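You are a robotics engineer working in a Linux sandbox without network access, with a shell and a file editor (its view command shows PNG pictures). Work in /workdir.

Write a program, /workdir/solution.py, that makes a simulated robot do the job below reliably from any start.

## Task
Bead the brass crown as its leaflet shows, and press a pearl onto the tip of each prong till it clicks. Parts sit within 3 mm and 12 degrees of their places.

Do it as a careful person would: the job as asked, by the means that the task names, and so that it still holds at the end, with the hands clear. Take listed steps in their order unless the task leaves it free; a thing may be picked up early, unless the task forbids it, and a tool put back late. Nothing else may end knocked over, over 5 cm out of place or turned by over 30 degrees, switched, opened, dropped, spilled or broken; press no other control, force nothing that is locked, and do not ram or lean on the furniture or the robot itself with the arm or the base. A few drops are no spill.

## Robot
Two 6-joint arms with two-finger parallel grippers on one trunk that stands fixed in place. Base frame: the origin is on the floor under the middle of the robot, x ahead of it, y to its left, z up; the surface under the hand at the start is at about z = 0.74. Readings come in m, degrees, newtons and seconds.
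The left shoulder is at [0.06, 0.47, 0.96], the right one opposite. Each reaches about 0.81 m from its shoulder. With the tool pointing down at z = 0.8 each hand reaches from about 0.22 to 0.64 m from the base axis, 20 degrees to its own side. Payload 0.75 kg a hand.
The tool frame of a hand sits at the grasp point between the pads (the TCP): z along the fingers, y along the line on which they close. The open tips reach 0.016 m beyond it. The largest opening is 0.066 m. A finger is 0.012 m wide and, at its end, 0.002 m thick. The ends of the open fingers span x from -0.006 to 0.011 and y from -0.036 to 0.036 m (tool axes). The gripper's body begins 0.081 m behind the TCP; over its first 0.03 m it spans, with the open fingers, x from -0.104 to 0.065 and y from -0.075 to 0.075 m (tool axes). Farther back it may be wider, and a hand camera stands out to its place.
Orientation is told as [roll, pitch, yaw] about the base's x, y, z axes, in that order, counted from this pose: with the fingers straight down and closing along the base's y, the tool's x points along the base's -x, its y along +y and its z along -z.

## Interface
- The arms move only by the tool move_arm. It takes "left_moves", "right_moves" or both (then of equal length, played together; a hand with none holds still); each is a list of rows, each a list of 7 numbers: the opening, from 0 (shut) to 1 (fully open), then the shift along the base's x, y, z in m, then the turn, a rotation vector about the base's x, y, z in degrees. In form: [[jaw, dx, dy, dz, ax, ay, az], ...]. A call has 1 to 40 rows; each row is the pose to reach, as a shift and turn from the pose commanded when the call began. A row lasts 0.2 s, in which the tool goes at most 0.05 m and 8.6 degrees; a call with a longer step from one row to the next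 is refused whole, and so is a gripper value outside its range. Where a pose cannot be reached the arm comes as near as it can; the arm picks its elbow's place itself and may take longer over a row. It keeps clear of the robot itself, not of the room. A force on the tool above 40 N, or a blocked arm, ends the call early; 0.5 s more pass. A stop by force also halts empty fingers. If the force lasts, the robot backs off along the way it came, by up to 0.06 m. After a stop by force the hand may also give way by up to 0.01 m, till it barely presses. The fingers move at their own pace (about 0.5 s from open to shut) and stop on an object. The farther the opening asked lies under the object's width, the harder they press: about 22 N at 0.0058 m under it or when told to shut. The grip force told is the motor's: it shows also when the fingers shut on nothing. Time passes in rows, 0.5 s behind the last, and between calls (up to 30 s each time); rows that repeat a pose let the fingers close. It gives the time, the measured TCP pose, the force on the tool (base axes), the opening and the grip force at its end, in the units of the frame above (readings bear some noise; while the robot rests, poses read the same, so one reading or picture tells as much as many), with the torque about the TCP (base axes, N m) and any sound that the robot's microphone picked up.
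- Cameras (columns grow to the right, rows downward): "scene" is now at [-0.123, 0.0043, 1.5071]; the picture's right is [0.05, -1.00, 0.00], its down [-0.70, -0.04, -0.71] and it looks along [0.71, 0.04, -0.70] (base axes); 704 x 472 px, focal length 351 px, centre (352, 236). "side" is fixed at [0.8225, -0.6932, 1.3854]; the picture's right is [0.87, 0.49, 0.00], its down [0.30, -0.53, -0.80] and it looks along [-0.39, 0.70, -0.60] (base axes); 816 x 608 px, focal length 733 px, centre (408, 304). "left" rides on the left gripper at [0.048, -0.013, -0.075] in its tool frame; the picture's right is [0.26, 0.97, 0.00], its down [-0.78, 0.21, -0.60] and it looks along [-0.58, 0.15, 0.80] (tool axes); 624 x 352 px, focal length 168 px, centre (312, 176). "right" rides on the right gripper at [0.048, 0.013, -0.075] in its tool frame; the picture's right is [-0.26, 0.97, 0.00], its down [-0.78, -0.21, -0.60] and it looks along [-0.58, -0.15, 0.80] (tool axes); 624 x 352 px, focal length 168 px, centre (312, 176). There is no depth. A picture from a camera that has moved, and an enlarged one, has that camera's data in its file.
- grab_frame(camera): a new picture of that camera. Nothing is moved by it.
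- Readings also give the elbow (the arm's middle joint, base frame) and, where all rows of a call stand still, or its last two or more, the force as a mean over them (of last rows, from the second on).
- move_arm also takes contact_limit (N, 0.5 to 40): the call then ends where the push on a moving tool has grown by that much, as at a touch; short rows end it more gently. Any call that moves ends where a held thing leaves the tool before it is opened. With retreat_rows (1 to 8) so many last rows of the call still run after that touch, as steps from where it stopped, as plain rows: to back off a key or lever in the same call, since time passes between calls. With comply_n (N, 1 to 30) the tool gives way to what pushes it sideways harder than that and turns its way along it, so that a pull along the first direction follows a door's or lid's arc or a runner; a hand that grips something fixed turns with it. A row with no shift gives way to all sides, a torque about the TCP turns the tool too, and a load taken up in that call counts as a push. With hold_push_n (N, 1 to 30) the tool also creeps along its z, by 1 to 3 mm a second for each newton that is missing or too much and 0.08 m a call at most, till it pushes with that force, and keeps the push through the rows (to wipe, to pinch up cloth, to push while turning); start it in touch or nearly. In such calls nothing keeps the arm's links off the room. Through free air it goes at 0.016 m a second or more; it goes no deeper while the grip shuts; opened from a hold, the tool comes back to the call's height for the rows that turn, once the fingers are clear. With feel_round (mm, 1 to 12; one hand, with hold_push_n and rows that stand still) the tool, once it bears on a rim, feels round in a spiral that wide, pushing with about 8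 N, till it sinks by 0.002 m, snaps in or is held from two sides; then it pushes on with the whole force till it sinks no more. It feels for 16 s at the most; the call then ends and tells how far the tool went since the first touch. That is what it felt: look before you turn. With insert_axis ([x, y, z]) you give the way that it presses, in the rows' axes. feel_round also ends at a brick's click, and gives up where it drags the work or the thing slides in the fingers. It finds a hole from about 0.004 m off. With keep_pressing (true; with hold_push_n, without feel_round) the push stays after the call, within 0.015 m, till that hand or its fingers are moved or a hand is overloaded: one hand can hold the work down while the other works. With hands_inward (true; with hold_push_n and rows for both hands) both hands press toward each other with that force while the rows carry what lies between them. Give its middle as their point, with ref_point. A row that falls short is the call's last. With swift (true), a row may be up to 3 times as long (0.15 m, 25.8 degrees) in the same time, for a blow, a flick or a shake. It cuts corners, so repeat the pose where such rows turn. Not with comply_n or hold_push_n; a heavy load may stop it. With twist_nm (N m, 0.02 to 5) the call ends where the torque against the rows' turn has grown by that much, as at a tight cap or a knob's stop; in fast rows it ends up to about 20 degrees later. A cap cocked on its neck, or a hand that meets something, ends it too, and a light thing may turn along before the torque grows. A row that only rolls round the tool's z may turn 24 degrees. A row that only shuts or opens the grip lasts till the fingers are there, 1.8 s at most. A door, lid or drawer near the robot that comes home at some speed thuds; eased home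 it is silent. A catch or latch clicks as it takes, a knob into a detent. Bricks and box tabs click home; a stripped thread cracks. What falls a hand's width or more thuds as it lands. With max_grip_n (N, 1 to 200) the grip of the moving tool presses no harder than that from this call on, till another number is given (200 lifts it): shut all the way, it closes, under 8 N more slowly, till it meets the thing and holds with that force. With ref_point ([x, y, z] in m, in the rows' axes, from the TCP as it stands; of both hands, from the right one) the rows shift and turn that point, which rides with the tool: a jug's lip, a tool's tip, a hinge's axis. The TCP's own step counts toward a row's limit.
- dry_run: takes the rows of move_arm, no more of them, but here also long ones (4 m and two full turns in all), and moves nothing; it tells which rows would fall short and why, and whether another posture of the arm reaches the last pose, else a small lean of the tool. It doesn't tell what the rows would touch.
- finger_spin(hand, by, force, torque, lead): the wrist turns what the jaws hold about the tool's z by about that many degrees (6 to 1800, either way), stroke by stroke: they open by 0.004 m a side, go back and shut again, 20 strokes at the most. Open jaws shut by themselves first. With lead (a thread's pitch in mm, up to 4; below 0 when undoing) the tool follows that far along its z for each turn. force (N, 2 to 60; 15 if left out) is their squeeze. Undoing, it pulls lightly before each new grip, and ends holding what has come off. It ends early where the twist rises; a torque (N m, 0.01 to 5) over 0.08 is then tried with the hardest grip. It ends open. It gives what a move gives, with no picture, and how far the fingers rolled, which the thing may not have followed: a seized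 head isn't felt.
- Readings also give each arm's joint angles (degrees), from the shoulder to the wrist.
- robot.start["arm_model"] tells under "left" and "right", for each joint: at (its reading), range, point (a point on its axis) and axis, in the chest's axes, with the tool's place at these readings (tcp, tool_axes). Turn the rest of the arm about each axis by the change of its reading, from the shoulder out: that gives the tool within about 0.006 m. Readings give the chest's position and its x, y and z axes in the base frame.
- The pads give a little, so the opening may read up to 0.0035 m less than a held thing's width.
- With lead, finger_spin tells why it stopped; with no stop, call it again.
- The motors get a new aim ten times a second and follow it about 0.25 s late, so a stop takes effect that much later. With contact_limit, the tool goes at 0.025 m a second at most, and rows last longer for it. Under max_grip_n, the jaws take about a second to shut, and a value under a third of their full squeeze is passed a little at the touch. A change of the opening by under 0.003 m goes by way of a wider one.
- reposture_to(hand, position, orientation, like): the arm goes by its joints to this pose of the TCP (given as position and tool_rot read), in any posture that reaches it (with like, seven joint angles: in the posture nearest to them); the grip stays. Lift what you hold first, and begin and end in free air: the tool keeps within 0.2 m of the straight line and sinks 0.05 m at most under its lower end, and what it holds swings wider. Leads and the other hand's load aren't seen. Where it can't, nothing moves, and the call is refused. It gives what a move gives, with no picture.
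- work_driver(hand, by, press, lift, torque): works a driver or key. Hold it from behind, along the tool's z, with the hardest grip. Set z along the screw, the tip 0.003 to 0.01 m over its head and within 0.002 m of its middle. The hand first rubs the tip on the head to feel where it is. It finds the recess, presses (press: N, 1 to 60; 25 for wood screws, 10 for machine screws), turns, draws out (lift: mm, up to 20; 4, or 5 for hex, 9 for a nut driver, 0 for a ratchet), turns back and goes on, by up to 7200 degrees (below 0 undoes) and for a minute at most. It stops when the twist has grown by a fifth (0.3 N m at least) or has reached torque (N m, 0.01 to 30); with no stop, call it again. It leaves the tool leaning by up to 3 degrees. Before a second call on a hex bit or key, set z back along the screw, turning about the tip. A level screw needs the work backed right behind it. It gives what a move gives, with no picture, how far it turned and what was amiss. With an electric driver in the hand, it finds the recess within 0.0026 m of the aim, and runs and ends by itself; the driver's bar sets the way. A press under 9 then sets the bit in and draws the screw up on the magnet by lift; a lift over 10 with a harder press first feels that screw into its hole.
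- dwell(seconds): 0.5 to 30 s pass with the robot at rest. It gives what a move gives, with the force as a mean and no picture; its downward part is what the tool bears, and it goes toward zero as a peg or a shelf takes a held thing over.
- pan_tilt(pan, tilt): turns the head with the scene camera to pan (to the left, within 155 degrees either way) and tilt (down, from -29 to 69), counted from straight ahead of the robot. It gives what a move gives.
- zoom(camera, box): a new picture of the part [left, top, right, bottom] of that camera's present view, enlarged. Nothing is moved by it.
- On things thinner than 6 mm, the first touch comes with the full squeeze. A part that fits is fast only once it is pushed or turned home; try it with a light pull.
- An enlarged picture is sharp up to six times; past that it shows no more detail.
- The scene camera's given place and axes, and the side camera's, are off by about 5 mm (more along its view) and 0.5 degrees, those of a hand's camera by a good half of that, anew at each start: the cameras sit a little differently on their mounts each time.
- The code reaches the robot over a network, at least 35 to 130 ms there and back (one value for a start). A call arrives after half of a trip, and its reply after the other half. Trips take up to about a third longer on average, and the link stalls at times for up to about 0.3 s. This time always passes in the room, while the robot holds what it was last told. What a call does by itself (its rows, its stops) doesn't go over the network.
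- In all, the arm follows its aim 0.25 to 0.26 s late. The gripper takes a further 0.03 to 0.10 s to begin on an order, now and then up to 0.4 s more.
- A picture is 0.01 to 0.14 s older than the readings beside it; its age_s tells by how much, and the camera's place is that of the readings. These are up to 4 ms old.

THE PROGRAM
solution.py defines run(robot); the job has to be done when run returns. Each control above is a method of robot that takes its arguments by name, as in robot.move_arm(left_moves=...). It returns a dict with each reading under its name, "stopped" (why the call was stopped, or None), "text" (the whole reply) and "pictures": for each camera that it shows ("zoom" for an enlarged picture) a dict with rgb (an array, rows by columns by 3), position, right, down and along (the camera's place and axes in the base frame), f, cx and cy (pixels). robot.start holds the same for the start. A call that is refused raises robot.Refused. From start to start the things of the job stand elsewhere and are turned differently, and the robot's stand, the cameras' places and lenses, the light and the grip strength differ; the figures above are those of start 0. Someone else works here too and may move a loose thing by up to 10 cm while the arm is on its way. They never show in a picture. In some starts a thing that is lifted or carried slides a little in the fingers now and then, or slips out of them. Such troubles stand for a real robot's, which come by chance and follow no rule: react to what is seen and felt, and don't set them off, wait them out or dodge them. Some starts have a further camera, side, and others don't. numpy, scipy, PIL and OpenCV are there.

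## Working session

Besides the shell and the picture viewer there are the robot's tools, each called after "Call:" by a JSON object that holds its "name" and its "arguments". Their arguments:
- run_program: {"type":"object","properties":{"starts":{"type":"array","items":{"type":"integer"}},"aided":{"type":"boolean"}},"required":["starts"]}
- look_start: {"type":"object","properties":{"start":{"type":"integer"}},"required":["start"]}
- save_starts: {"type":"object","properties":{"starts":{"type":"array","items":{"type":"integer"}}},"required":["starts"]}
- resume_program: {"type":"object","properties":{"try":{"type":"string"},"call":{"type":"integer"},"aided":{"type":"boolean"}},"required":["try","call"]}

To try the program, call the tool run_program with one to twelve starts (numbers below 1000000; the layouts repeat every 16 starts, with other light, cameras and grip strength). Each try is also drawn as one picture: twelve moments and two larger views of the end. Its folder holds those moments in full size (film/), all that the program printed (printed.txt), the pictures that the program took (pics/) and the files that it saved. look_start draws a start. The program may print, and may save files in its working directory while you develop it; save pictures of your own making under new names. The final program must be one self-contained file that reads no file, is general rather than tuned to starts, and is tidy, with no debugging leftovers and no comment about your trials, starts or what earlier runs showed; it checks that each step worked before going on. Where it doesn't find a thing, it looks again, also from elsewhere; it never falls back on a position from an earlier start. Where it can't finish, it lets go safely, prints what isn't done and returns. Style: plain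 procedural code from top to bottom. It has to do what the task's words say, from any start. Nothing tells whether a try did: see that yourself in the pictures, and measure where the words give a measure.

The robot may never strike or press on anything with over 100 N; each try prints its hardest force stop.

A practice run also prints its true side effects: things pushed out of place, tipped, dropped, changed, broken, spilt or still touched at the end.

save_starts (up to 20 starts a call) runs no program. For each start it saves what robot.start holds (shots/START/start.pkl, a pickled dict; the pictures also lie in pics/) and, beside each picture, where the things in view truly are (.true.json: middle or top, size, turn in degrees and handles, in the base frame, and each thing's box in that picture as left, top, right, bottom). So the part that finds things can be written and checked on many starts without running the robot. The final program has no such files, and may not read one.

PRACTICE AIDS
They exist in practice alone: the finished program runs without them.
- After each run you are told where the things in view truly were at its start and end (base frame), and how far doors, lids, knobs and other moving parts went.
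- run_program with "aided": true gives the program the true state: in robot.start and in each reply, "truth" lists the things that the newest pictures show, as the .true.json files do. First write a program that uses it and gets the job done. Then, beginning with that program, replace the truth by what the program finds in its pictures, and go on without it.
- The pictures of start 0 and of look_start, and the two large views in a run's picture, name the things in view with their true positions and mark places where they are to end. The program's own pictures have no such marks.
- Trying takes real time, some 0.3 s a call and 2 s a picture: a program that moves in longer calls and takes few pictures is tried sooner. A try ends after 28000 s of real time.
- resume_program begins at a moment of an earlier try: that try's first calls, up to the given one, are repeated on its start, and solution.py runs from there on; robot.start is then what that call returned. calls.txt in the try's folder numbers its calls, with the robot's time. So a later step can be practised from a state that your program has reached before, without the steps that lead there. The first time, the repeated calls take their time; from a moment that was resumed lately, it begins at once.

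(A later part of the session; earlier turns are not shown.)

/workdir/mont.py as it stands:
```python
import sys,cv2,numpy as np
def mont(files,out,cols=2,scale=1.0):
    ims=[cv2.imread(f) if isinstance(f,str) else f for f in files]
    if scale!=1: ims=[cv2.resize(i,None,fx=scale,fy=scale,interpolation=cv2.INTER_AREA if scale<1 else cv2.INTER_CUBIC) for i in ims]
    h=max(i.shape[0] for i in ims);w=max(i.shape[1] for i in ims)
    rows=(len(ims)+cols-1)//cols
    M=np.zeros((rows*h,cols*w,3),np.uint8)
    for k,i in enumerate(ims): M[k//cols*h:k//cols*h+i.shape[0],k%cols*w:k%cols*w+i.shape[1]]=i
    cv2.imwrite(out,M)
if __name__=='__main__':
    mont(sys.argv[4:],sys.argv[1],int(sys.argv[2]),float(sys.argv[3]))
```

```bash
cd /workdir && cat src/p3_setup.py src/p4_survey.py; cat expL.py expcommon.py; cat t43.py
```

```text
# ---------------------------------------------------------------- getting ready

def optics(picture):
    return dict(f=picture["f"], centre=np.array([picture["cx"], picture["cy"]]))


def new_arm(start, name):
    point, axes = read_pose(start, name)
    picture = start["pictures"][name]
    return dict(name=name, side=SIDES[name], jaw=1.0, errors=[], toe=TOE, twist=np.eye(3), optics=optics(picture),
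                eye=axes.T @ (picture["position"] - point), lens=axes.T @ picture_axes(picture))


def rest_posture(arm):
    return posture(arm, np.array([0.3, 0.47 * arm["side"], 0.95]), leaning(0, 5))


def aim_head(cell, tilt):
    cell["robot"].pan_tilt(pan=0, tilt=tilt)
    picture = cell["robot"].grab_frame(camera="scene")["pictures"]["scene"]
    cell["head"] = dict(optics(picture), eye=np.array(picture["position"]), axes=picture_axes(picture))


def calibrate_fingers(cell, arm, tilt):
    """Find where the fingertips truly are in the hand's own picture."""
    anchor(cell, arm, posture(arm, np.array([0.33, 0.3 * arm["side"], 0.93]), leaning(-25 * arm["side"], tilt)))
    toe, axes = hand_pose(arm, arm["now"])
    view = snap(cell, arm["name"], [toe + side * 0.034 * axes[:, 1] for side in (1, -1)], 0.016)
    point, tool, _ = chain(arm, arm["now"])
    pose, _ = slide(view, finger_outline, arm["gap"], (tool @ arm["twist"], point + tool @ arm["toe"]), 0.012)
    pose, good, seen = fit(view, finger_outline, arm["gap"], pose, 0.2, (4, 2.5, 1.5, 1, 0.6, 0.4))
    say("fingers", arm["name"], good, seen, tool.T @ (pose[1] - point) - TOE)  #dbg
    if good < max(50, 0.5 * seen):
        return False
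    arm["toe"], arm["twist"] = tool.T @ (pose[1] - point), tool.T @ pose[0]
    return True


def hide_hand(view, arm):
    toe, axes = hand_pose(arm, arm["now"])
    for body in finger_bodies(arm["gap"]):
        hide(view, body @ axes.T + toe)


def calibrate_head(cell, tilt):
    """Find the crown, and correct the head camera so that it sees it level and at its height."""
    aim_head(cell, tilt)
    ahead = np.array([0.57, 0, TABLE + CUP_HEIGHT])
    seen = find_crown(snap(cell, "scene", ahead, 0.19), (np.eye(3), ahead), 0.15)
    if seen is not None:
        seen = find_crown(snap(cell, "scene", seen[1], 0.09), seen, 0.01)
    if seen is None:
        return False
    head = cell["head"]
    level = spin(0.6 * np.cross(seen[0][:, 2], UP))
    middle = head["eye"] + level @ (seen[1] - head["eye"])
    sight = unit(middle - head["eye"])
    shift = (sight + UP * sight[2]) * (ahead[2] - middle[2]) / (2 * sight[2])
    head.update(axes=level @ head["axes"], eye=head["eye"] + shift)
    cell["crown"] = turn(2, yaw_of(seen[0])), middle + shift
    cell["stand"] = middle + shift
    return True


def calibrate_hand(cell, arm, tilt):
    """Look at the crown, and correct the hand so that it sees it where the head does."""
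    axes, middle = cell["crown"]
    toe = middle - 0.09 * unit((middle - shoulder(arm)) * [1, 1, 0]) + 0.085 * UP
    travel(cell, arm, posture(arm, toe, leaning(bearing(arm, toe), tilt)))
    view = snap(cell, arm["name"], middle + CUPS @ axes.T, 0.04)
    hide_hand(view, arm)
    seen = find_crown(view, cell["crown"], 0.03)
    if seen is None:
        return False
    point, tool, _ = chain(arm, arm["now"])
    for place, turned in (("toe", "twist"), ("eye", "lens")):
        moved = middle + axes @ seen[0].T @ (point + tool @ arm[place] - seen[1])
        arm[place], arm[turned] = tool.T @ (moved - point), tool.T @ axes @ seen[0].T @ tool @ arm[turned]
    return True


# ---------------------------------------------------------------- surveying the table

def from_above(views, colour, height):
    """How much each millimetre of a level plane over the table looks like a colour."""
    x, y = np.meshgrid(GRID_X, GRID_Y, indexing="ij")
    likeness = np.zeros(x.shape, np.float32)
    for view in views:
        pixels = project(view, np.dstack([x, y, np.full(x.shape, TABLE + height)]))
        shown = np.all((pixels > 0) & (pixels < view["hidden"].shape[::-1]), axis=-1)
        likeness = np.maximum(likeness, sample(view["maps"][colour], pixels) * shown)
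    return likeness


def tray_ring(inset, spacing):
    """Points around a tray, so far inside its outer edge."""
    corners = (TRAY_HALF - inset) * np.array([[1, 1, 0], [-1, 1, 0], [-1, -1, 0], [1, -1, 0], [1, 1, 0]])
    return np.vstack([np.linspace(a, b, int(np.linalg.norm(b - a) / spacing), endpoint=False)
                      for a, b in zip(corners, corners[1:])])


def find_trays(cell, views):
    """Update the poses of the trays to the left and right of the crown, by their wooden rims."""
    levels = [(cv2.GaussianBlur(from_above(views, "wood", height), (0, 0), 1), tray_ring(inset, 0.008))
              for height, inset in ((0.002, 0.001), (0.011, 0.0015), (0.011, 0.0065))]
    for name, side in SIDES.items():
        axes, middle = cell["trays"].get(name, (np.eye(3), cell["stand"] + [0, 0.25 * side, 0]))
        best = np.r_[middle[:2], yaw_of(axes)]
        for step, counts in ((0.004, (15, 20, 9)), (0.0007, (6, 6, 5))):
            guesses = best + np.array(list(itertools.product(*[range(-n, n + 1) for n in counts]))) * step * [1, 1, 9]
            x, y, yaw = guesses.T[..., None]
            scores = 0
            for wood, ring in levels:
                rows = x + ring[:, 0] * np.cos(yaw) - ring[:, 1] * np.sin(yaw) - GRID_X[0]
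                columns = y + ring[:, 0] * np.sin(yaw) + ring[:, 1] * np.cos(yaw) - GRID_Y[0]
                scores = scores + sample(wood, 1000 * np.dstack([columns, rows]) + 0.5).mean(1) / len(levels)
            best = guesses[scores.argmax()]
        note("trays", best=scores.max())  #dbg
        if scores.max() > 0.45:
            cell["trays"][name] = turn(2, best[2]), np.r_[best[:2], TABLE]
            cell["homes"].setdefault(name, cell["trays"][name])


def floor_at(cell, point):
    """The height of what a part would stand on here."""
    if np.linalg.norm((point - cell["stand"])[:2]) < STAND_RADIUS:
        return TABLE + STAND_HEIGHT
    for axes, middle in cell["trays"].values():
        if np.all(np.abs((point - middle) @ axes)[:2] < TRAY_HALF[:2]):
            return TABLE + TRAY_FLOOR
    return TABLE


def blobs(view, kind):
    """Pixels at which a round patch of a part's colour and size stands out from its ground."""
    height, width = view["hidden"].shape
    size = 1000 * part_radius(kind) * pixels_per_mm(view, onto_level(view, np.array([width, height]) / 2, TABLE))
    likeness = 4 * np.log(view["maps"][kind] + 1) if kind == "pearl" else view["maps"][kind]
    soft = cv2.GaussianBlur(likeness, (0, 0), 0.2 * size)
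    steps = [np.rint(1.6 * size * turn(2, angle)[:2, 0]).astype(int) for angle in np.radians(np.arange(0, 360, 30))]
    around = np.sort([np.roll(soft, step, (0, 1)) for step in steps], axis=0)[-3]
    contrast = cv2.GaussianBlur(likeness, (0, 0), 0.45 * size) - around
    peaks = (contrast == cv2.dilate(contrast, np.ones((15, 15)))) & (contrast > (0.08 if kind == "pearl" else 0.3))
    return np.argwhere(peaks)[np.argsort(-contrast[peaks])][:40, ::-1] + 0.5


def candidates(cell, view, kind):
    """Every patch of a picture that may be a loose part of a kind, scored by how like one it is."""
    found, half = [], UP * part_height(kind) / 2
    for pixel in blobs(view, kind):
        guess = onto_level(view, pixel, TABLE + 0.003 + half[2])
        if not (0.22 < guess[0] < cell["stand"][0] + 0.165 and abs(guess[1]) < 0.6):
            continue
        level = floor_at(cell, guess) + half[2]
        pose, share = fit_part(view, kind, (np.eye(3), onto_level(view, pixel, level) - half), (3, 3, 1))
        pixel = project(view, pose[1] + half)
        middle = onto_level(view, pixel, level)
        size = np.linalg.norm(middle - view["eye"]) / np.linalg.norm(pose[1] + half - view["eye"])
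        inner = pixel + np.array([[[0, 0], [3, 3], [-3, 3], [3, -3], [-3, -3], [0, 5], [5, 0], [-5, 0]]])
        score = share * np.median(sample(view["maps"]["white" if kind == "pearl" else kind], inner)) - abs(np.log(size))
        score -= 0.1 * (level > TABLE + STAND_HEIGHT)
        score -= 0.15 * sum(np.linalg.norm(place - middle + half) < 0.008 for place in cell["empty"])
        if not on_crown(cell, view, middle):
            found.append(dict(kind=kind, foot=middle - half, score=score))
    return found


def shows_clearly(part):
    """Glints look like pearls and brass like the yellow bead, so these two need a higher score."""
    return part["score"] > (0.47 if part["kind"] in ("pearl", "yellow") else 0.35)


def lacking(cell, kind):
    """How many parts of a kind are still to go onto the crown."""
    return sum(list(step.values()).count(kind) for step in STEPS) - sum(stack.count(kind) for stack in cell["stacks"])


def surplus(cell, parts, kind):
    return sum(part["kind"] == kind for part in parts) - lacking(cell, kind)


def credible(cell, found):
    """Of the candidates, best first: all clear ones, and faint ones only to make up the number."""
    parts = []
    for part in sorted(found, key=lambda part: -part["score"]):
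        needed = part["score"] > 0.25 and surplus(cell, parts, part["kind"]) < 0
        if (shows_clearly(part) or needed) and all(np.linalg.norm(part["foot"] - other["foot"]) > 0.012 for other in parts):
            parts.append(part)
    return parts


def on_crown(cell, view, point):
    """Whether a point lies on the line of sight to one of the parts that are already threaded."""
    return any(np.linalg.norm(np.cross(foot + UP * part_height(kind) / 2 - point, unit(point - view["eye"]))) < 0.007
               for kind, foot in threaded(cell, cell["crown"]))


def threaded(cell, crown):
    """The kind and the foot of every part on the prongs."""
    return [(kind, seat(crown, prong, stack[:k])) for prong, stack in enumerate(cell["stacks"])
            for k, kind in enumerate(stack)]


def seat(crown, prong, stack):
    return crown[1] + crown[0] @ (CUPS[prong] + UP * sum(part_height(kind) - 0.0003 for kind in stack))


def prong_tip(crown, prong):
    return crown[1] + crown[0] @ (CUPS[prong] + UP * PRONG_LENGTHS[prong])


def posts(points, radius, top):
    """Obstacles are upright cylinders: rows of x, y, radius and the height of the top."""
    points = np.reshape(points, (-1, 3))
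    return np.column_stack([points[:, :2], np.full(len(points), radius), np.broadcast_to(top, len(points))])


def find_furniture(cell, views):
    """The trays, the cloth pouches, the crown's stand and the leaflet behind it, as obstacles."""
    pieces = [posts(cell["stand"], STAND_RADIUS, TABLE + STAND_HEIGHT)]
    for name, (axes, middle) in cell["trays"].items():
        pieces.append(posts(tray_ring(0.004, 0.004) @ axes.T + middle, 0.0042, TABLE + TRAY_RIM))
        pieces.append(posts(np.array(TRAY_PINS[name]) @ axes.T + middle, 0.0005, TABLE + TRAY_FLOOR + 0.004))
    cloth = np.maximum(from_above(views, "teal", 0.003), from_above(views, "purple", 0.003)) > 0.5
    rows, columns = 8 * np.argwhere(cv2.erode(cloth.astype(np.uint8), np.ones((7, 7)))[::8, ::8]).T
    behind = GRID_X[rows] > cell["stand"][0] + 0.09
    pieces.append(posts(np.c_[GRID_X[rows], GRID_Y[columns], 0 * rows][behind], 0.005, TABLE + 0.025))
    for height, across in itertools.product(np.arange(0.03, 0.25, 0.04), np.arange(-0.26, 0.27, 0.02)):
        pieces.append(posts(cell["stand"] + [0.16 + 0.4 * height, across, 0], 0.015, TABLE + height))
    return np.vstack(pieces)


def survey(cell):
    """With both arms out of the way, map the table from the head."""
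    for arm in cell["arms"].values():
        rest(cell, arm)
    views = [snap(cell, "scene", list(itertools.product((0.28, 0.78), (y - 0.2, y + 0.2), [TABLE])), 0)
             for y in (0.38, 0, -0.38)]
    find_trays(cell, views)
    cell["furniture"] = find_furniture(cell, views)
    cell["parts"] = credible(cell, [part for view in views for kind in PROFILES for part in candidates(cell, view, kind)])
    say("survey", " ".join(p["kind"][:2] + "%d" % (100 * p["score"]) for p in cell["parts"]))  #dbg
    note("survey", parts=[dict(p) for p in cell["parts"]], trays=dict(cell["trays"]), furniture=cell["furniture"], crown=cell["crown"], stand=cell["stand"])  #dbg


def search_by_hand(cell):
    """While parts are missing from the map, look over the table with the hands' cameras."""
    for arm, (x, y) in itertools.product(cell["arms"].values(), ((0.63, 0.12), (0.63, 0.38), (0.42, 0.38), (0.42, 0.12))):
        clear = list(filter(shows_clearly, cell["parts"]))
        missing = [kind for kind in PROFILES if surplus(cell, clear, kind) < 0]
        place = np.array([x, y * arm["side"], TABLE])
        toe = place - 0.19 * unit((place - shoulder(arm)) * [1, 1, 0]) + 0.15 * UP
        joints = posture(arm, toe, leaning(bearing(arm, place), -10))
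        if missing and joints is not None and travel(cell, arm, joints, 1):
            view = snap(cell, arm["name"], place, 0.14)
            hide_hand(view, arm)
            found = [part for kind in missing for part in candidates(cell, view, kind)
                     if all(np.linalg.norm(part["foot"] - other["foot"]) > 0.025 for other in clear)]
            say("search", arm["name"], place, *[(p["kind"], p["foot"].round(3), round(float(p["score"]), 2)) for p in found if p["score"] > 0.3])  #dbg
            cell["parts"] = credible(cell, cell["parts"] + found)

def run(robot):
    cell = fresh(robot) if START is None else restore(robot, START)
    for attempt in range(9):
        pinned = [p for p in cell["parts"] if p["kind"] in KINDS and pin_under(cell, p)]
        if not pinned: break
        say("PIN", pin_under(cell, pinned[0])[1], "dragged", cell["trays"]["left"][1] - cell["homes"]["left"][1])
        plan = plan_loosening(cell, pinned[0])
        if plan["cost"] == np.inf: break
        carry_out(cell, plan)
        take_stock(cell)
    say("END", len(pinned), "dragged", cell["trays"]["left"][1] - cell["homes"]["left"][1])
    print(attempt, len(pinned), [(t["centre"], t["tilt"]) for t in robot.truth if t["name"].split()[0] in KINDS])

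import pickle, glob
STIFFNESS = np.array([43, 265, 227, 10.4, 37, 10.4])
def pushing(arm, joints, force):
    return np.degrees(np.degrees(chain(arm, joints)[2][:3]).T @ force / STIFFNESS)

def tell(cell, tag, arm, toe, name="red"):
    t = [t for t in cell["robot"].truth or [] if t["name"].startswith(name)]
    t = min(t, key=lambda t: np.linalg.norm(np.array(t["centre"]) - toe), default={})
    say(tag, toe_of(arm) - toe, "gap", arm["gap"], t.get("centre"), "tilt", t.get("tilt"), "yaw", t.get("yaw"), t.get("foot_top_z"), cell.get("F"))

def look(cell, arm, scene=False):
    cell["F"] = cell["reply"].get(arm["name"] + "_force")
    snap(cell, arm["name"], toe_of(arm), 0.035)
    if scene: snap(cell, "scene", cell["trays"]["left"][1], 0.13)

def restore(robot, start):
    cell = pickle.load(open(sorted(glob.glob(f"/workdir/runs/*_start{start}/cell.pkl"))[0], "rb"))
    cell["robot"] = robot
    for k, v in dict(homes=dict(cell["trays"]), empty=[], loosened=[], unseen=[], unclicked=[]).items(): cell.setdefault(k, v)
    return cell

def fresh(robot):
    cell = dict(robot=robot, arms={name: new_arm(robot.start, name) for name in SIDES},
                stacks=[[] for _ in CUPS], busy=None, heard="", trays={}, homes={}, empty=[], loosened=[], failed=[], unseen=[], unclicked=[])
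    take_readings(cell, robot.start)
    assert get_ready(cell)
    pickle.dump({k: v for k, v in cell.items() if k not in ("robot", "reply")}, open("cell.pkl", "wb"))
    say("ready")
    return cell
from tools import *
rows=[]
for d in sorted(glob.glob('runs/0[1-5]*_start*')):
    try: L=load(d.split('/')[-1],False)
    except Exception as e: continue
    S=[e for e in L if e['tag']=='survey']
    n=int(d.split('start')[1])
    if not S or 'trays' not in S[0] or 'left' not in S[0]['trays'] or n in [r[0] for r in rows] or int(d[5:8])<14: continue
    e=S[0]; axes,mid=e['trays']['left']; pins=mid+np.array(TRAY_PINS['left'])@axes.T
    w={}
    for p in e['parts']:
        way=min((pins-p['foot'])[:,:2],key=np.linalg.norm)
        if np.linalg.norm(way)<0.017: w.setdefault(p['kind'][:2],[]).append((1000*way).round(1).tolist())
    rows.append((n,w))
for n,w in sorted(rows,key=lambda r:(r[0]%16,r[0])): print(n%16,n,str(dict(sorted(w.items()))).replace('[[','[').replace(']]',']').replace("'",''))
```

```bash
cd /workdir && cat src/p2_vision.py; cat t41.py t42.py
```

```text
# ---------------------------------------------------------------- pictures

def picture_axes(picture):
    u, _, v = np.linalg.svd(np.array([picture["right"], picture["down"], picture["along"]]).T)
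    return u @ v


def camera(cell, name):
    """The calibrated pose and the lens of a camera as it stands now."""
    if name == "scene":
        return dict(cell["head"])
    arm = cell["arms"][name]
    point, axes, _ = chain(arm, arm["now"])
    return dict(arm["optics"], eye=point + axes @ arm["eye"], axes=axes @ arm["lens"])


def project(view, points):
    local = (points - view["eye"]) @ view["axes"]
    return view["f"] * local[..., :2] / np.maximum(local[..., 2:], 1e-3) + view["centre"]


def pixels_per_mm(view, points):
    return view["f"] / np.maximum((points - view["eye"]) @ view["axes"][:, 2], 1e-3) / 1000


def onto_level(view, pixels, height):
    """Where the rays through these pixels meet a level plane."""
    flat = (pixels - view["centre"]) / view["f"]
    rays = np.concatenate([flat, np.ones_like(flat[..., :1])], axis=-1) @ view["axes"].T
    return view["eye"] + rays * (height - view["eye"][2]) / np.minimum(rays[..., 2:], -1e-3)


def snap(cell, name, points, margin):
    """An enlarged picture that shows these points with a margin around them."""
    whole = camera(cell, name)
    points = np.reshape(points, (-1, 3))
    pixels, pad = project(whole, points), 1000 * margin * pixels_per_mm(whole, points)[:, None]
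    low, high, size = (pixels - pad).min(0), (pixels + pad).max(0), 2 * whole["centre"]
    span = size * np.clip(((high - low) / size).max(), 1 / 6, 1)
    low = np.clip((low + high - span) / 2, 0, size - span)
    reply = cell["robot"].zoom(camera=name, box=np.r_[low, low + span].tolist())
    take_readings(cell, reply)
    picture = reply["pictures"]["zoom"]
    view = dict(camera(cell, name), rgb=picture["rgb"], f=picture["f"],
                centre=np.array([picture["cx"], picture["cy"]]))
    note("snap", name=name, view=dict(view, rgb=None), truth=reply.get("truth"), arm=dict(cell["arms"].get(name, {})), n=cell["robot"].n)  #dbg
    return prepared(view)


def ramp(values, low, high):
    return np.clip((values - low) / (high - low), 0, 1)


def prepared(view):
    """Add a smoothed picture, and maps of how much each pixel looks like each colour."""
    smooth = cv2.GaussianBlur(view["rgb"].astype(np.float32), (0, 0), 0.7)
    hue, sat, val = cv2.split(cv2.cvtColor(smooth / 255, cv2.COLOR_RGB2HSV))

    def tint(middle, half, soft):
        return ramp(-np.abs((hue - middle + 180) % 360 - 180), -half - soft, -half)

    view["smooth"] = smooth
    view["hidden"] = np.zeros(hue.shape, np.float32)
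    view["maps"] = {
        "brass": np.maximum(tint(49, 13, 6) * ramp(sat + 0.25 * ramp(val, 0.9, 1), 0.27, 0.42),
                            tint(55, 15, 10) * ramp(val, 0.96, 0.99)),
        "red": tint(354, 14, 10) * ramp(sat, 0.2, 0.55),
        "green": tint(142, 26, 14) * ramp(sat, 0.2, 0.5),
        "blue": tint(222, 15, 12) * ramp(sat, 0.25, 0.62),
        "yellow": tint(52, 10, 8) * ramp(sat, 0.2, 0.55),
        "orange": tint(23, 8, 6) * ramp(sat, 0.55, 0.7),
        "purple": tint(277, 22, 8) * ramp(sat, 0.25, 0.4),
        "teal": tint(185, 14, 6) * ramp(sat, 0.36, 0.5),
        "wood": tint(29, 11, 6) * ramp(sat, 0.2, 0.32),
        "white": ramp(-sat, -0.36, -0.2) * ramp(val, 0.3, 0.45),
        "finger": ramp(-val, -0.55, -0.4) * ramp(-sat, -0.4, -0.25),
        "pearl": (smooth * np.float32([1, 1.05, 1.2])).min(2) / 25,
    }
    return view


def sample(image, pixels):
    pixels = (pixels - 0.5).astype(np.float32)
    return cv2.remap(image, pixels[..., 0], pixels[..., 1], cv2.INTER_LINEAR, borderMode=cv2.BORDER_REPLICATE)


def in_sight(view, pixels):
    height, width = view["hidden"].shape
    inside = np.all((pixels > 3) & (pixels < [width - 3, height - 3]), axis=-1)
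    return inside & (sample(view["hidden"], pixels[None])[0] < 0.1)


def hide(view, body):
    """Mark the pixels of a convex body, so that no other outline is sought there."""
    hull = cv2.convexHull(project(view, body).clip(-5000, 5000).astype(np.int32))
    cv2.fillConvexPoly(view["hidden"], hull, 1.0)
    cv2.polylines(view["hidden"], [hull], True, 1.0, 7)


# ---------------------------------------------------------------- models and their outlines

def silhouette(view, body, pose, count):
    """Points along the outline of a convex body, and their outward normals in the picture."""
    pixels = project(view, body @ pose[0].T + pose[1])
    ring = cv2.convexHull(pixels.astype(np.float32), returnPoints=False)[:, 0]
    ring = np.r_[ring, ring[0]]
    sides = np.diff(pixels[ring], axis=0)
    run = np.r_[0, np.cumsum(np.linalg.norm(sides, axis=1))]
    marks = (np.arange(count) + 0.5) / count * run[-1]
    points = np.column_stack([np.interp(marks, run, body[ring, k]) for k in range(3)])
    return points, unit(sides[np.searchsorted(run, marks) - 1][:, ::-1] * [1, -1])


def part_body(kind):
    """Points on a part's surface, counted from the middle of its underside."""
    heights, radii = np.array(PROFILES[kind]) / 1000
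    angles = np.radians(np.arange(0, 360, 10))
    return np.column_stack([np.outer(radii, np.cos(angles)).ravel(), np.outer(radii, np.sin(angles)).ravel(),
                            np.repeat(heights, len(angles))])


def part_height(kind):
    return PROFILES[kind][0][-1] / 1000


def part_radius(kind):
    return max(PROFILES[kind][1]) / 1000


def part_outline(view, pose, kind):
    points, normals = silhouette(view, part_body(kind), pose, 72)
    return points, normals, np.full(len(points), kind)


def finger_bodies(gap):
    return [(FINGER + [0, gap / 2, 0]) * [1, side, 1] for side in (1, -1)]


def finger_outline(view, pose, gap):
    points, normals = map(np.vstack, zip(*[silhouette(view, body, pose, 220) for body in finger_bodies(gap)]))
    near = points[:, 2] > -0.016
    return points[near], normals[near], np.full(near.sum(), "finger")


def crown_outline(view, pose, _=None):
    """Points on the edges of the crown's gems, band, cups and prongs."""
    eye = (view["eye"] - pose[1]) @ pose[0]
    pieces = []

    def add(points, outward, across, colour):
        pieces.append((points, outward, np.cross(outward, across), np.full(len(points), colour)))

    circle = np.radians(np.arange(0, 360, 30))
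    for gem in range(72):
        out = -np.array([np.cos(np.radians(5 * gem)), np.sin(np.radians(5 * gem)), 0])
        middle = 0.07586 * out - 0.01494 * UP
        sight = unit(eye - middle)
        if sight @ out > 0.35:
            side = unit(np.cross(sight, UP))
            rim = np.outer(np.cos(circle), side) + np.outer(np.sin(circle), np.cross(sight, side))
            foot = 0.985 * unit(rim - np.outer(rim @ out, out)) + 0.172 * out
            edge = np.where((rim @ out > 0.172)[:, None], rim, foot)
            add(middle + 0.00215 * edge, rim, sight, ("red", "white", "green", "white")[gem % 4])
    angles = np.radians(np.arange(0, 360, 2.5))
    out = np.c_[np.cos(angles), np.sin(angles), 0 * angles]
    out = out[np.abs(angles[:, None] - PRONG_ANGLES).min(1) > 0.13]
    facing = (unit((eye - RING * out)[:, :2]) * out[:, :2]).sum(1)
    add(0.07536 * out[facing > 0.3] - 0.0029 * UP, -out[facing > 0.3], UP, "brass")
    add(0.07623 * out[facing < -0.15] - 0.0029 * UP, out[facing < -0.15], UP, "brass")
    for cup, length in zip(CUPS, PRONG_LENGTHS):
        sight = unit(eye - cup)
        side = unit(np.cross(sight, UP))
        shaft = cup + np.outer(np.arange(0.007, length - 0.002, 0.0017), UP)
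        for sign in (1, -1):
            add(shaft + sign * 0.0012 * side, np.tile(sign * side, (len(shaft), 1)), sight, "brass")
        add(np.tile(cup + (length - 0.00015) * UP, (2, 1)), np.tile(UP, (2, 1)), sight, "brass")
        arc = np.radians([-70, -55, -40, 40, 55, 70])
        rim = np.outer(np.cos(arc), np.cross(side, UP)) + np.outer(np.sin(arc), side)
        add(cup + 0.00575 * rim, rim, UP, "brass")
    points, outward, along, colours = map(np.concatenate, zip(*pieces))

    def in_picture(direction):
        return np.subtract(*project(view, np.array([points + 1e-4 * direction, points]) @ pose[0].T + pose[1]))

    normals = unit(in_picture(along)[:, ::-1] * [1, -1])
    return points, normals * np.sign((normals * in_picture(outward)).sum(1))[:, None], colours


# ---------------------------------------------------------------- fitting models to pictures

def slide(view, outline, detail, pose, reach):
    """Slide a model across the picture to where most of its edges show. Gives pose and share."""
    points, normals, colours = outline(view, pose, detail)
    points = points @ pose[0].T + pose[1]
    scale = np.median(pixels_per_mm(view, points))
    step = max(1, round(0.5 * scale))
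    span = int(1000 * reach * scale / step)
    height, width = np.array(view["hidden"].shape) // step
    spots = (project(view, points) // step).astype(int) + span
    usable = np.all((spots >= 0) & (spots < [width + 2 * span, height + 2 * span]), axis=1)
    sectors = np.round(np.arctan2(normals[:, 1], normals[:, 0]) / np.radians(45)) % 8
    grid = np.dstack(np.meshgrid(np.arange(width), np.arange(height))) + 0.5

    def small(image):
        return cv2.resize(image[:height * step, :width * step], (width, height), interpolation=cv2.INTER_AREA)

    scores = np.zeros((2 * span + 1, 2 * span + 1), np.float32)
    for colour, sector in sorted(set(zip(colours[usable], sectors[usable]))):
        likeness = small(view["maps"][colour])
        across = max(1.2, 0.8 * scale / step) * turn(2, np.radians(45 * sector))[:2, 0]
        falls = np.clip(sample(likeness, grid - across) - sample(likeness, grid + across), 0, 1)
        falls = cv2.GaussianBlur(falls * (1 - small(view["hidden"])), (0, 0), 0.8)
        falls = np.pad(falls, 2 * span)
        for column, row in spots[usable & (colours == colour) & (sectors == sector)]:
            scores += falls[row:row + 2 * span + 1, column:column + 2 * span + 1]
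    off = np.linspace(-1, 1, 2 * span + 1)**2
    row, column = np.unravel_index((scores * (1 - 0.25 * (off + off[:, None]))).argmax(), scores.shape)
    shift = np.array([column - span, row - span, 0]) * step / scale / 1000
    return (pose[0], pose[1] + view["axes"] @ shift), scores[row, column] / len(points)


def find_edges(view, pixels, normals, colours, reach, scale):
    """Seek each outline point's edge along its normal. Gives the edges and which were found."""
    offsets = np.arange(-max(2, round(reach * scale)), max(2, round(reach * scale)) + 0.01, 0.5)

    def along(image, shift, chosen=slice(None)):
        return sample(image, pixels[chosen, None] + normals[chosen, None] * (offsets[:, None] + shift))

    contrast = np.linalg.norm(along(view["smooth"], 0.5) - along(view["smooth"], -0.5), axis=2)
    fall = np.zeros_like(contrast)
    for colour in set(colours):
        likeness, chosen = view["maps"][colour], colours == colour
        for depth in (max(2, 0.3 * scale), max(3, 0.7 * scale)):
            fall[chosen] += (along(likeness, -depth, chosen) - along(likeness, depth, chosen)) / 2
    scores = contrast * ramp(fall, 0.15, 0.5) * np.exp(-0.5 * (offsets / (offsets[-1] + 1))**2)
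    each = np.arange(len(pixels))
    window = np.clip(scores.argmax(1), 2, len(offsets) - 3)[:, None] + np.arange(-2, 3)
    peak = np.clip(window[each, contrast[each[:, None], window].argmax(1)], 1, len(offsets) - 2)
    before, top, after = (contrast[each, peak + k] for k in (-1, 0, 1))
    between = np.clip(0.5 * (before - after) / np.minimum(before - 2 * top + after, -1e-6), -1, 1)
    edges = pixels + normals * (offsets[peak] + 0.5 * between)[:, None]
    return edges, (scores.max(1) > 3) & (top >= before) & (top >= after) & in_sight(view, edges)


def fit(view, outline, detail, pose, free_turn, reaches=(2.5, 1.8, 1.2, 0.8, 0.6)):
    """Draw a model onto the edges next to it, seeking them within so many millimetres.

    free_turn (degrees) is about how far it may turn. Gives the pose, the number of outline
    points that lie on an edge, and the number that are in sight.
    """
    first = pose
    for reach in reaches:
        points, normals, colours = outline(view, pose, detail)
        placed = points @ pose[0].T + pose[1]
        pixels, scale = project(view, placed), np.median(pixels_per_mm(view, placed))
        edges, found = find_edges(view, pixels, normals, colours, reach, scale)
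        if found.sum() < 12:
            return pose, 0, len(points)
        middle = placed[found].mean(0)
        turned = spin_between(first[0], pose[0])

        def misfit(x):
            moved = (placed[found] - middle) @ spin(x[:3]).T + middle + x[3:]
            return np.r_[((project(view, moved) - edges[found]) * normals[found]).sum(1), 50 * x[3:]]

        x, noise = np.zeros(6), max(0.45, 0.2 * reach * scale)
        slopes = np.column_stack([misfit(d) - misfit(x) for d in 1e-6 * np.eye(6)]) / 1e-6
        hold = np.eye(3, 6) / np.radians(free_turn)
        for _ in range(6):
            errors = misfit(x)
            weights = 1 / np.sqrt(1 + (errors / noise)**2)
            x = x - np.linalg.lstsq(np.vstack([slopes * weights[:, None], hold]),
                                    np.r_[errors * weights, hold[:, :3] @ (x[:3] + turned)], rcond=None)[0]
        pose = spin(x[:3]) @ pose[0], spin(x[:3]) @ (pose[1] - middle) + middle + x[3:]
    good = np.abs(misfit(x)[:-3]) < max(1.0, 0.15 * scale)
    view["fit"] = dict(pixels=pixels, edges=edges[found], good=good, errors=misfit(x)[:-3])  #dbg
    return pose, int(good.sum()), int(in_sight(view, pixels).sum())


def find_crown(view, pose, reach):
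    """The crown's pose from a rough guess, trying other distances and turns, or None."""
    sight = unit(pose[1] - view["eye"])
    best, best_share = None, 0.45
    for depth, roll in itertools.product((0, -0.012, 0.012), (0, -2.5, 2.5)):
        guess = spin(np.radians(roll) * sight) @ pose[0], pose[1] + depth * sight
        guess, _ = slide(view, crown_outline, None, guess, reach)
        guess, good, seen = fit(view, crown_outline, None, guess, 3, (4, 3, 2.5, 1.8, 1.2, 0.8, 0.6))
        if good > max(80, best_share * seen):
            best, best_share = guess, good / seen
        if best_share > 0.66:
            break
    note("crownfit", pose=best, share=best_share, seen=seen)  #dbg
    return best


def fit_part(view, kind, pose, reaches=(1.5, 0.6, 0.25), sizes=range(-8, 9)):
    """Shift and size a part's outline till it runs along an edge all round, however faint.

    Gives the pose and the share of the visible outline that lies on an edge.
    """
    body, shades = part_body(kind), np.log(view["smooth"] + 30)
    for reach in reaches:
        points, normals = silhouette(view, body, pose, 120)
        points = points @ pose[0].T + pose[1]
        pixels, scale = project(view, points), pixels_per_mm(view, points).mean()
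        step = max(reach * scale / 8, 0.1)
        offsets = step * np.arange(-40, 41)
        rays = pixels[:, None] + normals[:, None] * offsets[:, None]

        def change(width):
            return np.linalg.norm(sample(shades, rays + normals[:, None] * width / 2)
                                  - sample(shades, rays - normals[:, None] * width / 2), axis=2)

        slope = change(max(1.0, step))
        around = np.mean([np.roll(slope, round(k / step), 1) for k in (-2.5, -1.5, 1.5, 2.5)], axis=0)
        scores = np.clip((slope - 0.6 * around) / (slope + 0.03), 0, 1) * ramp(slope, 0, 0.06)
        if kind != "pearl":
            scores *= 1 - 0.7 * sample(view["maps"][kind], rays + normals[:, None] * max(2.5, 0.3 * scale))
        seen = in_sight(view, pixels)
        if seen.sum() < 30:
            return pose, 0
        moves = np.array(list(itertools.product(range(-8, 9), range(-8, 9), sizes)))
        picks = np.rint(moves @ np.c_[normals, np.ones(120)][seen].T).astype(int) + 40
        totals = scores[np.flatnonzero(seen), picks].mean(1)
        weights = np.clip(totals - 0.97 * totals.max(), 0, None) + 1e-9 * (totals == totals.max())
        right, down, growth = step * weights @ moves / weights.sum()
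        middle = points.mean(0)
        spot = project(view, middle) + [right, down]
        depth = (middle - view["eye"]) @ view["axes"][:, 2]
        depth /= 1 + growth / ((pixels - pixels.mean(0)) * normals).sum(1).mean()
        goal = view["eye"] + depth * view["axes"] @ np.r_[(spot - view["centre"]) / view["f"], 1]
        pose = pose[0], pose[1] + goal - middle
    view["scores"] = scores  #dbg
    return pose, totals.max()


def lean_of(view, kind, foot, axis):
    """By how many degrees a bead is turned from upright about a level axis, going by its hole."""
    half, angles = UP * part_height(kind) / 2, np.radians(np.arange(0, 360, 20))
    circle = np.c_[np.cos(angles), np.sin(angles), 0 * angles]
    rings = np.array([half - 0.0009 * UP + radius * circle for radius in (0.0005, 0.0012, 0.0028, 0.0034)])
    leans, contrasts = np.arange(-40, 41, 2), []
    for lean in leans:
        pixels = project(view, foot + half + rings @ spin(np.radians(lean) * axis).T)
        shades = np.log(sample(view["smooth"], pixels).mean(2) + 10)
        contrasts.append(np.percentile(shades[2:], 30) - shades[:2].mean())
    note("lean", contrasts=contrasts)  #dbg
    return leans[np.argmax(contrasts)] if max(contrasts) > 0.1 else 0


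import sys,re,glob
for r in sys.argv[1:]:
  for f in sorted(glob.glob(f'/workdir/runs/{r}*/say.txt')):
    print('==',f.split('/')[-2]); out=[];t=0
    for l in open(f):
        w=l.split()
        if len(w)<2: continue
        if w[1]=='hang':
            t+=int(w[2]); m=re.search(r'h (\S+) F (\S+) slip \[(\S+) (\S+) (\S+)\] lean (\S+)',l)
            out.append(f'{t}:h{float(m[1]):.0f},F{m[2]},s{m[3]},l{m[6]}')
        elif w[1] in('PIN','END','shifted','stopped:') or (w[1]=='PLAN' and 'pinned' in l):
            if out: print('   ',' '.join(out if len(out)<9 else out[:2]+out[4:-3:3]+out[-3:])); out=[];t=0
            print(' ',re.sub(r'array|np.int64|\s+',' ',l[5:].strip())[:120])
from tools import *
import sys,re
for r in sys.argv[1:]:
  for d in sorted(glob.glob(f'runs/{r}*')):
    L=load(d.split('/')[-1],False); print('==',d); P=None; out=[]
    def flush():
        if out: print('  ',' | '.join(out if len(out)<10 else out[:7]+out[-2:]))
        out.clear()
    for e in L:
        if e['tag']=='plan':
            flush(); P=e['plan'] if 'pinned' in e['plan'] else None; T0=None; pre=None
            if P: ahead=turn(2,np.radians(P['take']['heading']))
        if P and e['tag']=='locate': foot=e['foot']
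        if P and e['tag']=='snap' and e['truth']:
            t=min([t for t in e['truth'] if t['name'].startswith(P['part']['kind'])],key=lambda t:np.linalg.norm(np.array(t['centre'])-P['part']['foot']),default=None)
            if t is None or np.linalg.norm(np.array(t['centre'])-P['part']['foot'])>0.05: continue
            c=np.array(t['centre']); a=e['arm']
            if not a:
                if T0 is not None: out.append('end %d,%d t%d y%d'%(*(1000*(c-T0)@ahead)[:2].round(),t['tilt'],t['yaw'])); flush(); P=None
                continue
            if a['jaw']!=0: T0=c; y0=t['yaw']; continue
            toe,axes=hand_pose(a,a['now'])
            if pre is None:
                pre=toe; g=-1000*axes.T@(foot+UP*part_height(P['part']['kind'])/2-toe); out.append('H%d T%d at %.1f,%.1f y%d'%(P['take']['heading'],P['take']['tilt'],g[0],g[2],y0))
            out.append('h%.0f,%.0f: %d,%d z%d t%d y%d g%.1f'%(*(1000*(toe-pre)@ahead)[::2],*(1000*(c-T0)@ahead)[:2].round(),round(1000*c[2]-750),t['tilt'],t['yaw'],1000*a['gap']))
    flush()
```

```bash
cd /workdir && python3 build.py lib && python3 t43.py | cut -c1-210; cat tools.py build.py | head -90
```

```text
0 0 {or: [-1.4, 0.0], pu: [-1.1, -0.2], re: [-2.0, -4.4]}
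0 16 {or: [-2.8, -0.2], pu: [-3.0, -0.4], re: [-3.3, -3.8]}
0 32 {or: [-0.6, -0.1], pu: [-0.5, -0.1], re: [-1.0, -4.0]}
0 48 {or: [-0.8, 0.1], pu: [-1.4, 0.2], re: [-1.7, -3.3]}
0 64 {or: [0.6, -0.5], pu: [0.8, -0.3], re: [0.2, -4.2]}
1 17 {or: [-0.7, -0.0], pu: [-0.6, 0.0]}
2 18 {bl: [-14.9, 0.8], gr: [-8.6, -0.8], or: [-1.0, -0.2], pu: [-0.5, -0.3]}
3 3 {or: [-1.4, -0.5], pu: [-1.0, -0.3]}
3 19 {or: [-0.0, -0.2], pu: [0.6, 0.3]}
4 20 {or: [-0.3, -0.4], pu: [0.2, -0.2]}
5 5 {or: [-0.7, 0.0], pu: [-0.4, -0.0], re: [1.6, 4.1]}
5 21 {or: [-1.5, -0.6], pu: [0.2, 0.0], re: [1.3, 3.8]}
5 37 {or: [-0.6, 0.4], pu: [-0.9, 0.4], re: [1.5, 4.5]}
5 53 {or: [-2.4, -0.6], pu: [-1.6, -0.3], re: [0.4, 4.0]}
5 69 {or: [-1.2, -0.6], pu: [0.2, -0.3], re: [2.2, 3.9]}
6 22 {or: [-0.9, -0.5], pu: [-0.1, -0.2], re: [-2.4, 10.0]}
7 23 {or: [0.3, -0.2], pu: [0.7, -0.4], re: [-9.1, 2.5]}
8 24 {or: [-0.7, -0.2], pu: [0.2, 0.0], re: [8.2, -11.4], [3.5, 10.5]}
9 25 {bl: [11.6, -0.9], or: [0.4, -0.9], pu: [1.0, -0.8]}
10 10 {gr: [-6.1, 12.5], or: [-2.0, -1.0], pu: [-0.8, -0.6], re: [-5.5, -4.9]}
10 26 {gr: [-9.9, 11.7], or: [-2.8, 0.3], pu: [-4.7, -1.0], re: [-9.1, -5.1]}
10 42 {gr: [-5.5, 13.6], or: [-0.5, 0.5], pu: [-0.7, 0.1], re: [-5.3, -4.2]}
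10 58 {gr: [-7.3, 12.5], or: [-3.0, -0.8], pu: [-2.1, -0.5], re: [-7.6, -5.4]}
10 74 {gr: [-6.5, 13.1], or: [-1.3, -0.0], pu: [-1.1, -0.2], re: [-5.7, -4.7]}
11 27 {gr: [-10.2, 3.4], or: [-1.7, 0.3], pu: [-1.5, -0.0]}
12 12 {or: [-1.4, -0.5], pu: [0.1, 0.0]}
12 28 {or: [-0.8, -0.1], pu: [-0.7, -0.0]}
13 29 {gr: [-1.1, 10.1], or: [-1.4, -0.2], pu: [-1.2, -0.4], re: [10.1, 11.7]}
14 14 {or: [-0.4, -0.2], pu: [-0.3, -0.0], re: [7.9, 3.2]}
15 15 {bl: [15.0, -4.2], gr: [-5.3, -7.2], [1.6, 0.3], or: [-1.4, -0.7], pu: [0.7, -0.3]}
15 31 {bl: [15.5, -3.8], gr: [-0.6, -0.1], [-5.3, -6.9], or: [-1.4, -0.8], pu: [-0.5, -0.5]}
from lib import *
import pickle,json
from mont import mont
np.set_printoptions(suppress=True,precision=4,linewidth=200)
import glob
class _V(dict):
    pass
def load(f,pics=True):
    L=pickle.load(open(f if f.endswith('.pkl') else f'/workdir/runs/{f}/log.pkl','rb'))
    if not f.endswith('.pkl') and pics:
        Z=sorted(glob.glob(f'/workdir/runs/{f}/pics/*_zoom.png'),key=lambda p:int(p.split('/')[-1].split('_')[0]))
        S=[e for e in L if e['tag']=='snap']
        if S and S[0]['view']['rgb'] is None:
            for e,z in zip(S,Z[len(Z)-len(S):]): e['view']['rgb']=cv2.imread(z)[...,::-1].copy()
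    return L
def old(p): return prepared(dict(rgb=p['rgb'],f=p['f'],centre=np.array([p['cx'],p['cy']]),eye=np.array(p['position']),axes=picture_axes(p)))
def draw(view,im=None,k=2):
    if im is None: im=cv2.resize(view['rgb'][...,::-1],None,fx=k,fy=k,interpolation=cv2.INTER_CUBIC)
    d=view.pop('fit',None)
    if d:
        for p in d['pixels']:
            if np.abs(p).max()<5000: cv2.circle(im,tuple((p*k).astype(int)),1,(255,0,0),-1)
        for p,g in zip(d['edges'],d['good']): cv2.circle(im,tuple((p*k).astype(int)),1,(255,0,255) if g else (0,0,0),-1)
    return im
A=['008_start0']+[f'009_start{k}' for k in range(1,9)]+[f'010_start{k}' for k in range(9,16)]
def snaps(L): return [e for e in L if e['tag']=='snap']
def mkarm(n): return dict(name=n,side=SIDES[n],toe=TOE,twist=np.eye(3),eye=np.array([.048,-.013*SIDES[n],-.075]),errors=[])
def cells():
    out=[]
    for f in ('cells0.pkl','cells1.pkl'):
        for k,c in load(f):
            c.update(failed=[],arms={n:mkarm(n) for n in SIDES},busy=None,stacks=[[] for _ in range(7)]);c.setdefault('crown',(np.eye(3),c['stand']))
            out.append((int(k.split('start')[1]),c))
    return sorted(out,key=lambda x:x[0])
import sys,glob
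# usage: build.py dev|final [extra body]
mode=sys.argv[1]
s=''.join(open(f).read() for f in sorted(glob.glob('/workdir/src/p*.py')))
if mode=='final':
    s=''.join(l for l in s.splitlines(True) if '#dbg' not in l)
    s=s.rstrip('\n')+'\n'
else:
    for f in sys.argv[2:]: s+='\n'+open(f).read()
    if mode=='dev': s+='\n'+open('/workdir/src/dev.py').read()
    else: s+='\ndef note(*a,**k): pass\ndef say(*a): pass\n'
open('/workdir/'+('lib.py' if mode=='lib' else 'solution.py'),'w').write(s)
```

```bash
cd /workdir && python3 t42.py 055 | cut -c1-420
```

```text
== runs/055_start0
   H276 T13 at 8.7,6.6 y57 | h0,0: -2,-1 z6 t2 y60 g18.2 | h-2,1: -6,-3 z6 t2 y59 g18.3 | h-2,2: -7,-3 z6 t1 y59 g17.6 | end -8,-3 t1 y60
   H276 T10 at 8.8,7.1 y60 | h0,0: 1,0 z6 t1 y59 g17.9 | h-3,1: -1,-3 z6 t1 y59 g17.8 | h-3,2: -1,-3 z6 t1 y60 g18.1 | h-2,3: 0,-2 z6 t0 y59 g18.1 | h-2,5: 0,-2 z6 t1 y60 g18.0 | h-2,6: 0,-2 z6 t0 y59 g18.2 | h-1,7: 1,-1 z6 t1 y60 g18.2 | end 0,2 t3 y62
   H276 T10 at 8.2,7.1 y59 | h0,0: 1,-1 z6 t1 y62 g18.5 | h-1,5: 1,-4 z5 t2 y61 g17.8 | h0,9: 3,-2 z7 t3 y60 g17.7 | end 3,-2 t0 y59
   H348 T7 at 9.6,7.9 y59 | h0,0: 0,0 z6 t1 y60 g17.5 | h-2,1: -2,1 z7 t1 y60 g17.5 | h-3,2: -2,1 z8 t1 y60 g17.5 | h-2,3: -2,1 z9 t1 y60 g17.5 | h-2,4: -2,1 z9 t1 y60 g17.5 | h-2,5: -2,1 z10 t1 y60 g17.5 | h-10,12: -10,-11 z18 t1 y60 g17.5 | end -11,-11 t0 y60
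== runs/055_start16
   H30 T10 at 8.3,6.6 y46 | h0,0: -2,1 z6 t0 y45 g19.2 | h-2,2: -7,4 z6 t1 y29 g17.8 | h-2,4: -6,4 z6 t0 y28 g17.9 | end -4,0 t0 y31
   H30 T10 at 8.5,3.1 y40 | h0,0: -1,1 z6 t1 y30 g18.8 | h-2,4: -4,3 z6 t1 y28 g17.8 | h-2,7: -8,1 z7 t2 y32 g17.6 | end -8,2 t0 y32
   H354 T7 at 10.2,4.6 y32 | h0,0: 1,1 z8 t1 y30 g17.6 | h-3,1: -2,3 z10 t1 y30 g17.6 | h-3,2: -2,3 z11 t1 y30 g17.6 | h-2,3: -1,3 z12 t1 y30 g17.6 | h-2,4: -1,3 z13 t1 y30 g17.6 | h-2,5: -1,3 z14 t1 y30 g17.6 | h-17,12: -16,14 z20 t1 y30 g17.6 | end -19,15 t0 y30
== runs/055_start21
   end 8,2 t4 y65
   H258 T4 at 11.5,9.4 y65 | h0,0: 8,1 z6 t4 y67 g15.3 | h-1,2: 14,1 z6 t4 y68 g0.3 | end 12,-2 t4 y68
   H258 T4 at 8.9,9.6 y68 | h0,0: 4,0 z6 t4 y70 g18.1 | h-3,0: 13,-1 z6 t4 y71 g0.1 | end 11,-3 t4 y71
   H258 T4 at 12.2,8.9 y71 | h0,0: 6,-2 z6 t4 y72 g15.4 | h0,-0: 12,-2 z6 t4 y73 g0.0 | end 11,-2 t4 y73
   H258 T4 at 10.4,8.0 y73 | h0,0: 3,0 z6 t4 y75 g18.2 | h-3,-0: 11,-6 z6 t4 y69 g0.0 | end 11,-6 t4 y69
== runs/055_start26
== runs/055_start42
   H36 T4 at 11.8,8.2 y-85 | h0,0: 7,0 z6 t3 y-90 g14.1 | h-1,-1: 14,2 z5 t0 y-104 g0.0 | end 14,2 t0 y-104
== runs/055_start53
   H270 T4 at 11.7,8.0 y63 | h0,0: 5,1 z6 t4 y58 g15.8 | h-1,1: 4,-3 z7 t5 y58 g15.7 | h-1,2: 4,-2 z8 t4 y58 g15.7 | h-1,3: 5,-2 z9 t4 y58 g15.7 | h-1,4: 5,-2 z10 t4 y58 g15.7 | h-1,4: 5,-2 z10 t4 y58 g15.7 | h-0,5: 12,4 z6 t3 y70 g0.3 | end 12,4 t3 y70
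   H270 T4 at 9.0,9.5 y70 | h0,0: 1,1 z6 t5 y69 g18.8 | h-3,1: 5,-3 z6 t5 y55 g16.3 | end 10,-3 t4 y56
   H270 T4 at 9.7,9.3 y56 | h0,0: 1,0 z6 t5 y54 g18.3 | h-1,1: 4,-4 z7 t4 y50 g16.1 | end 5,-4 t4 y54
```

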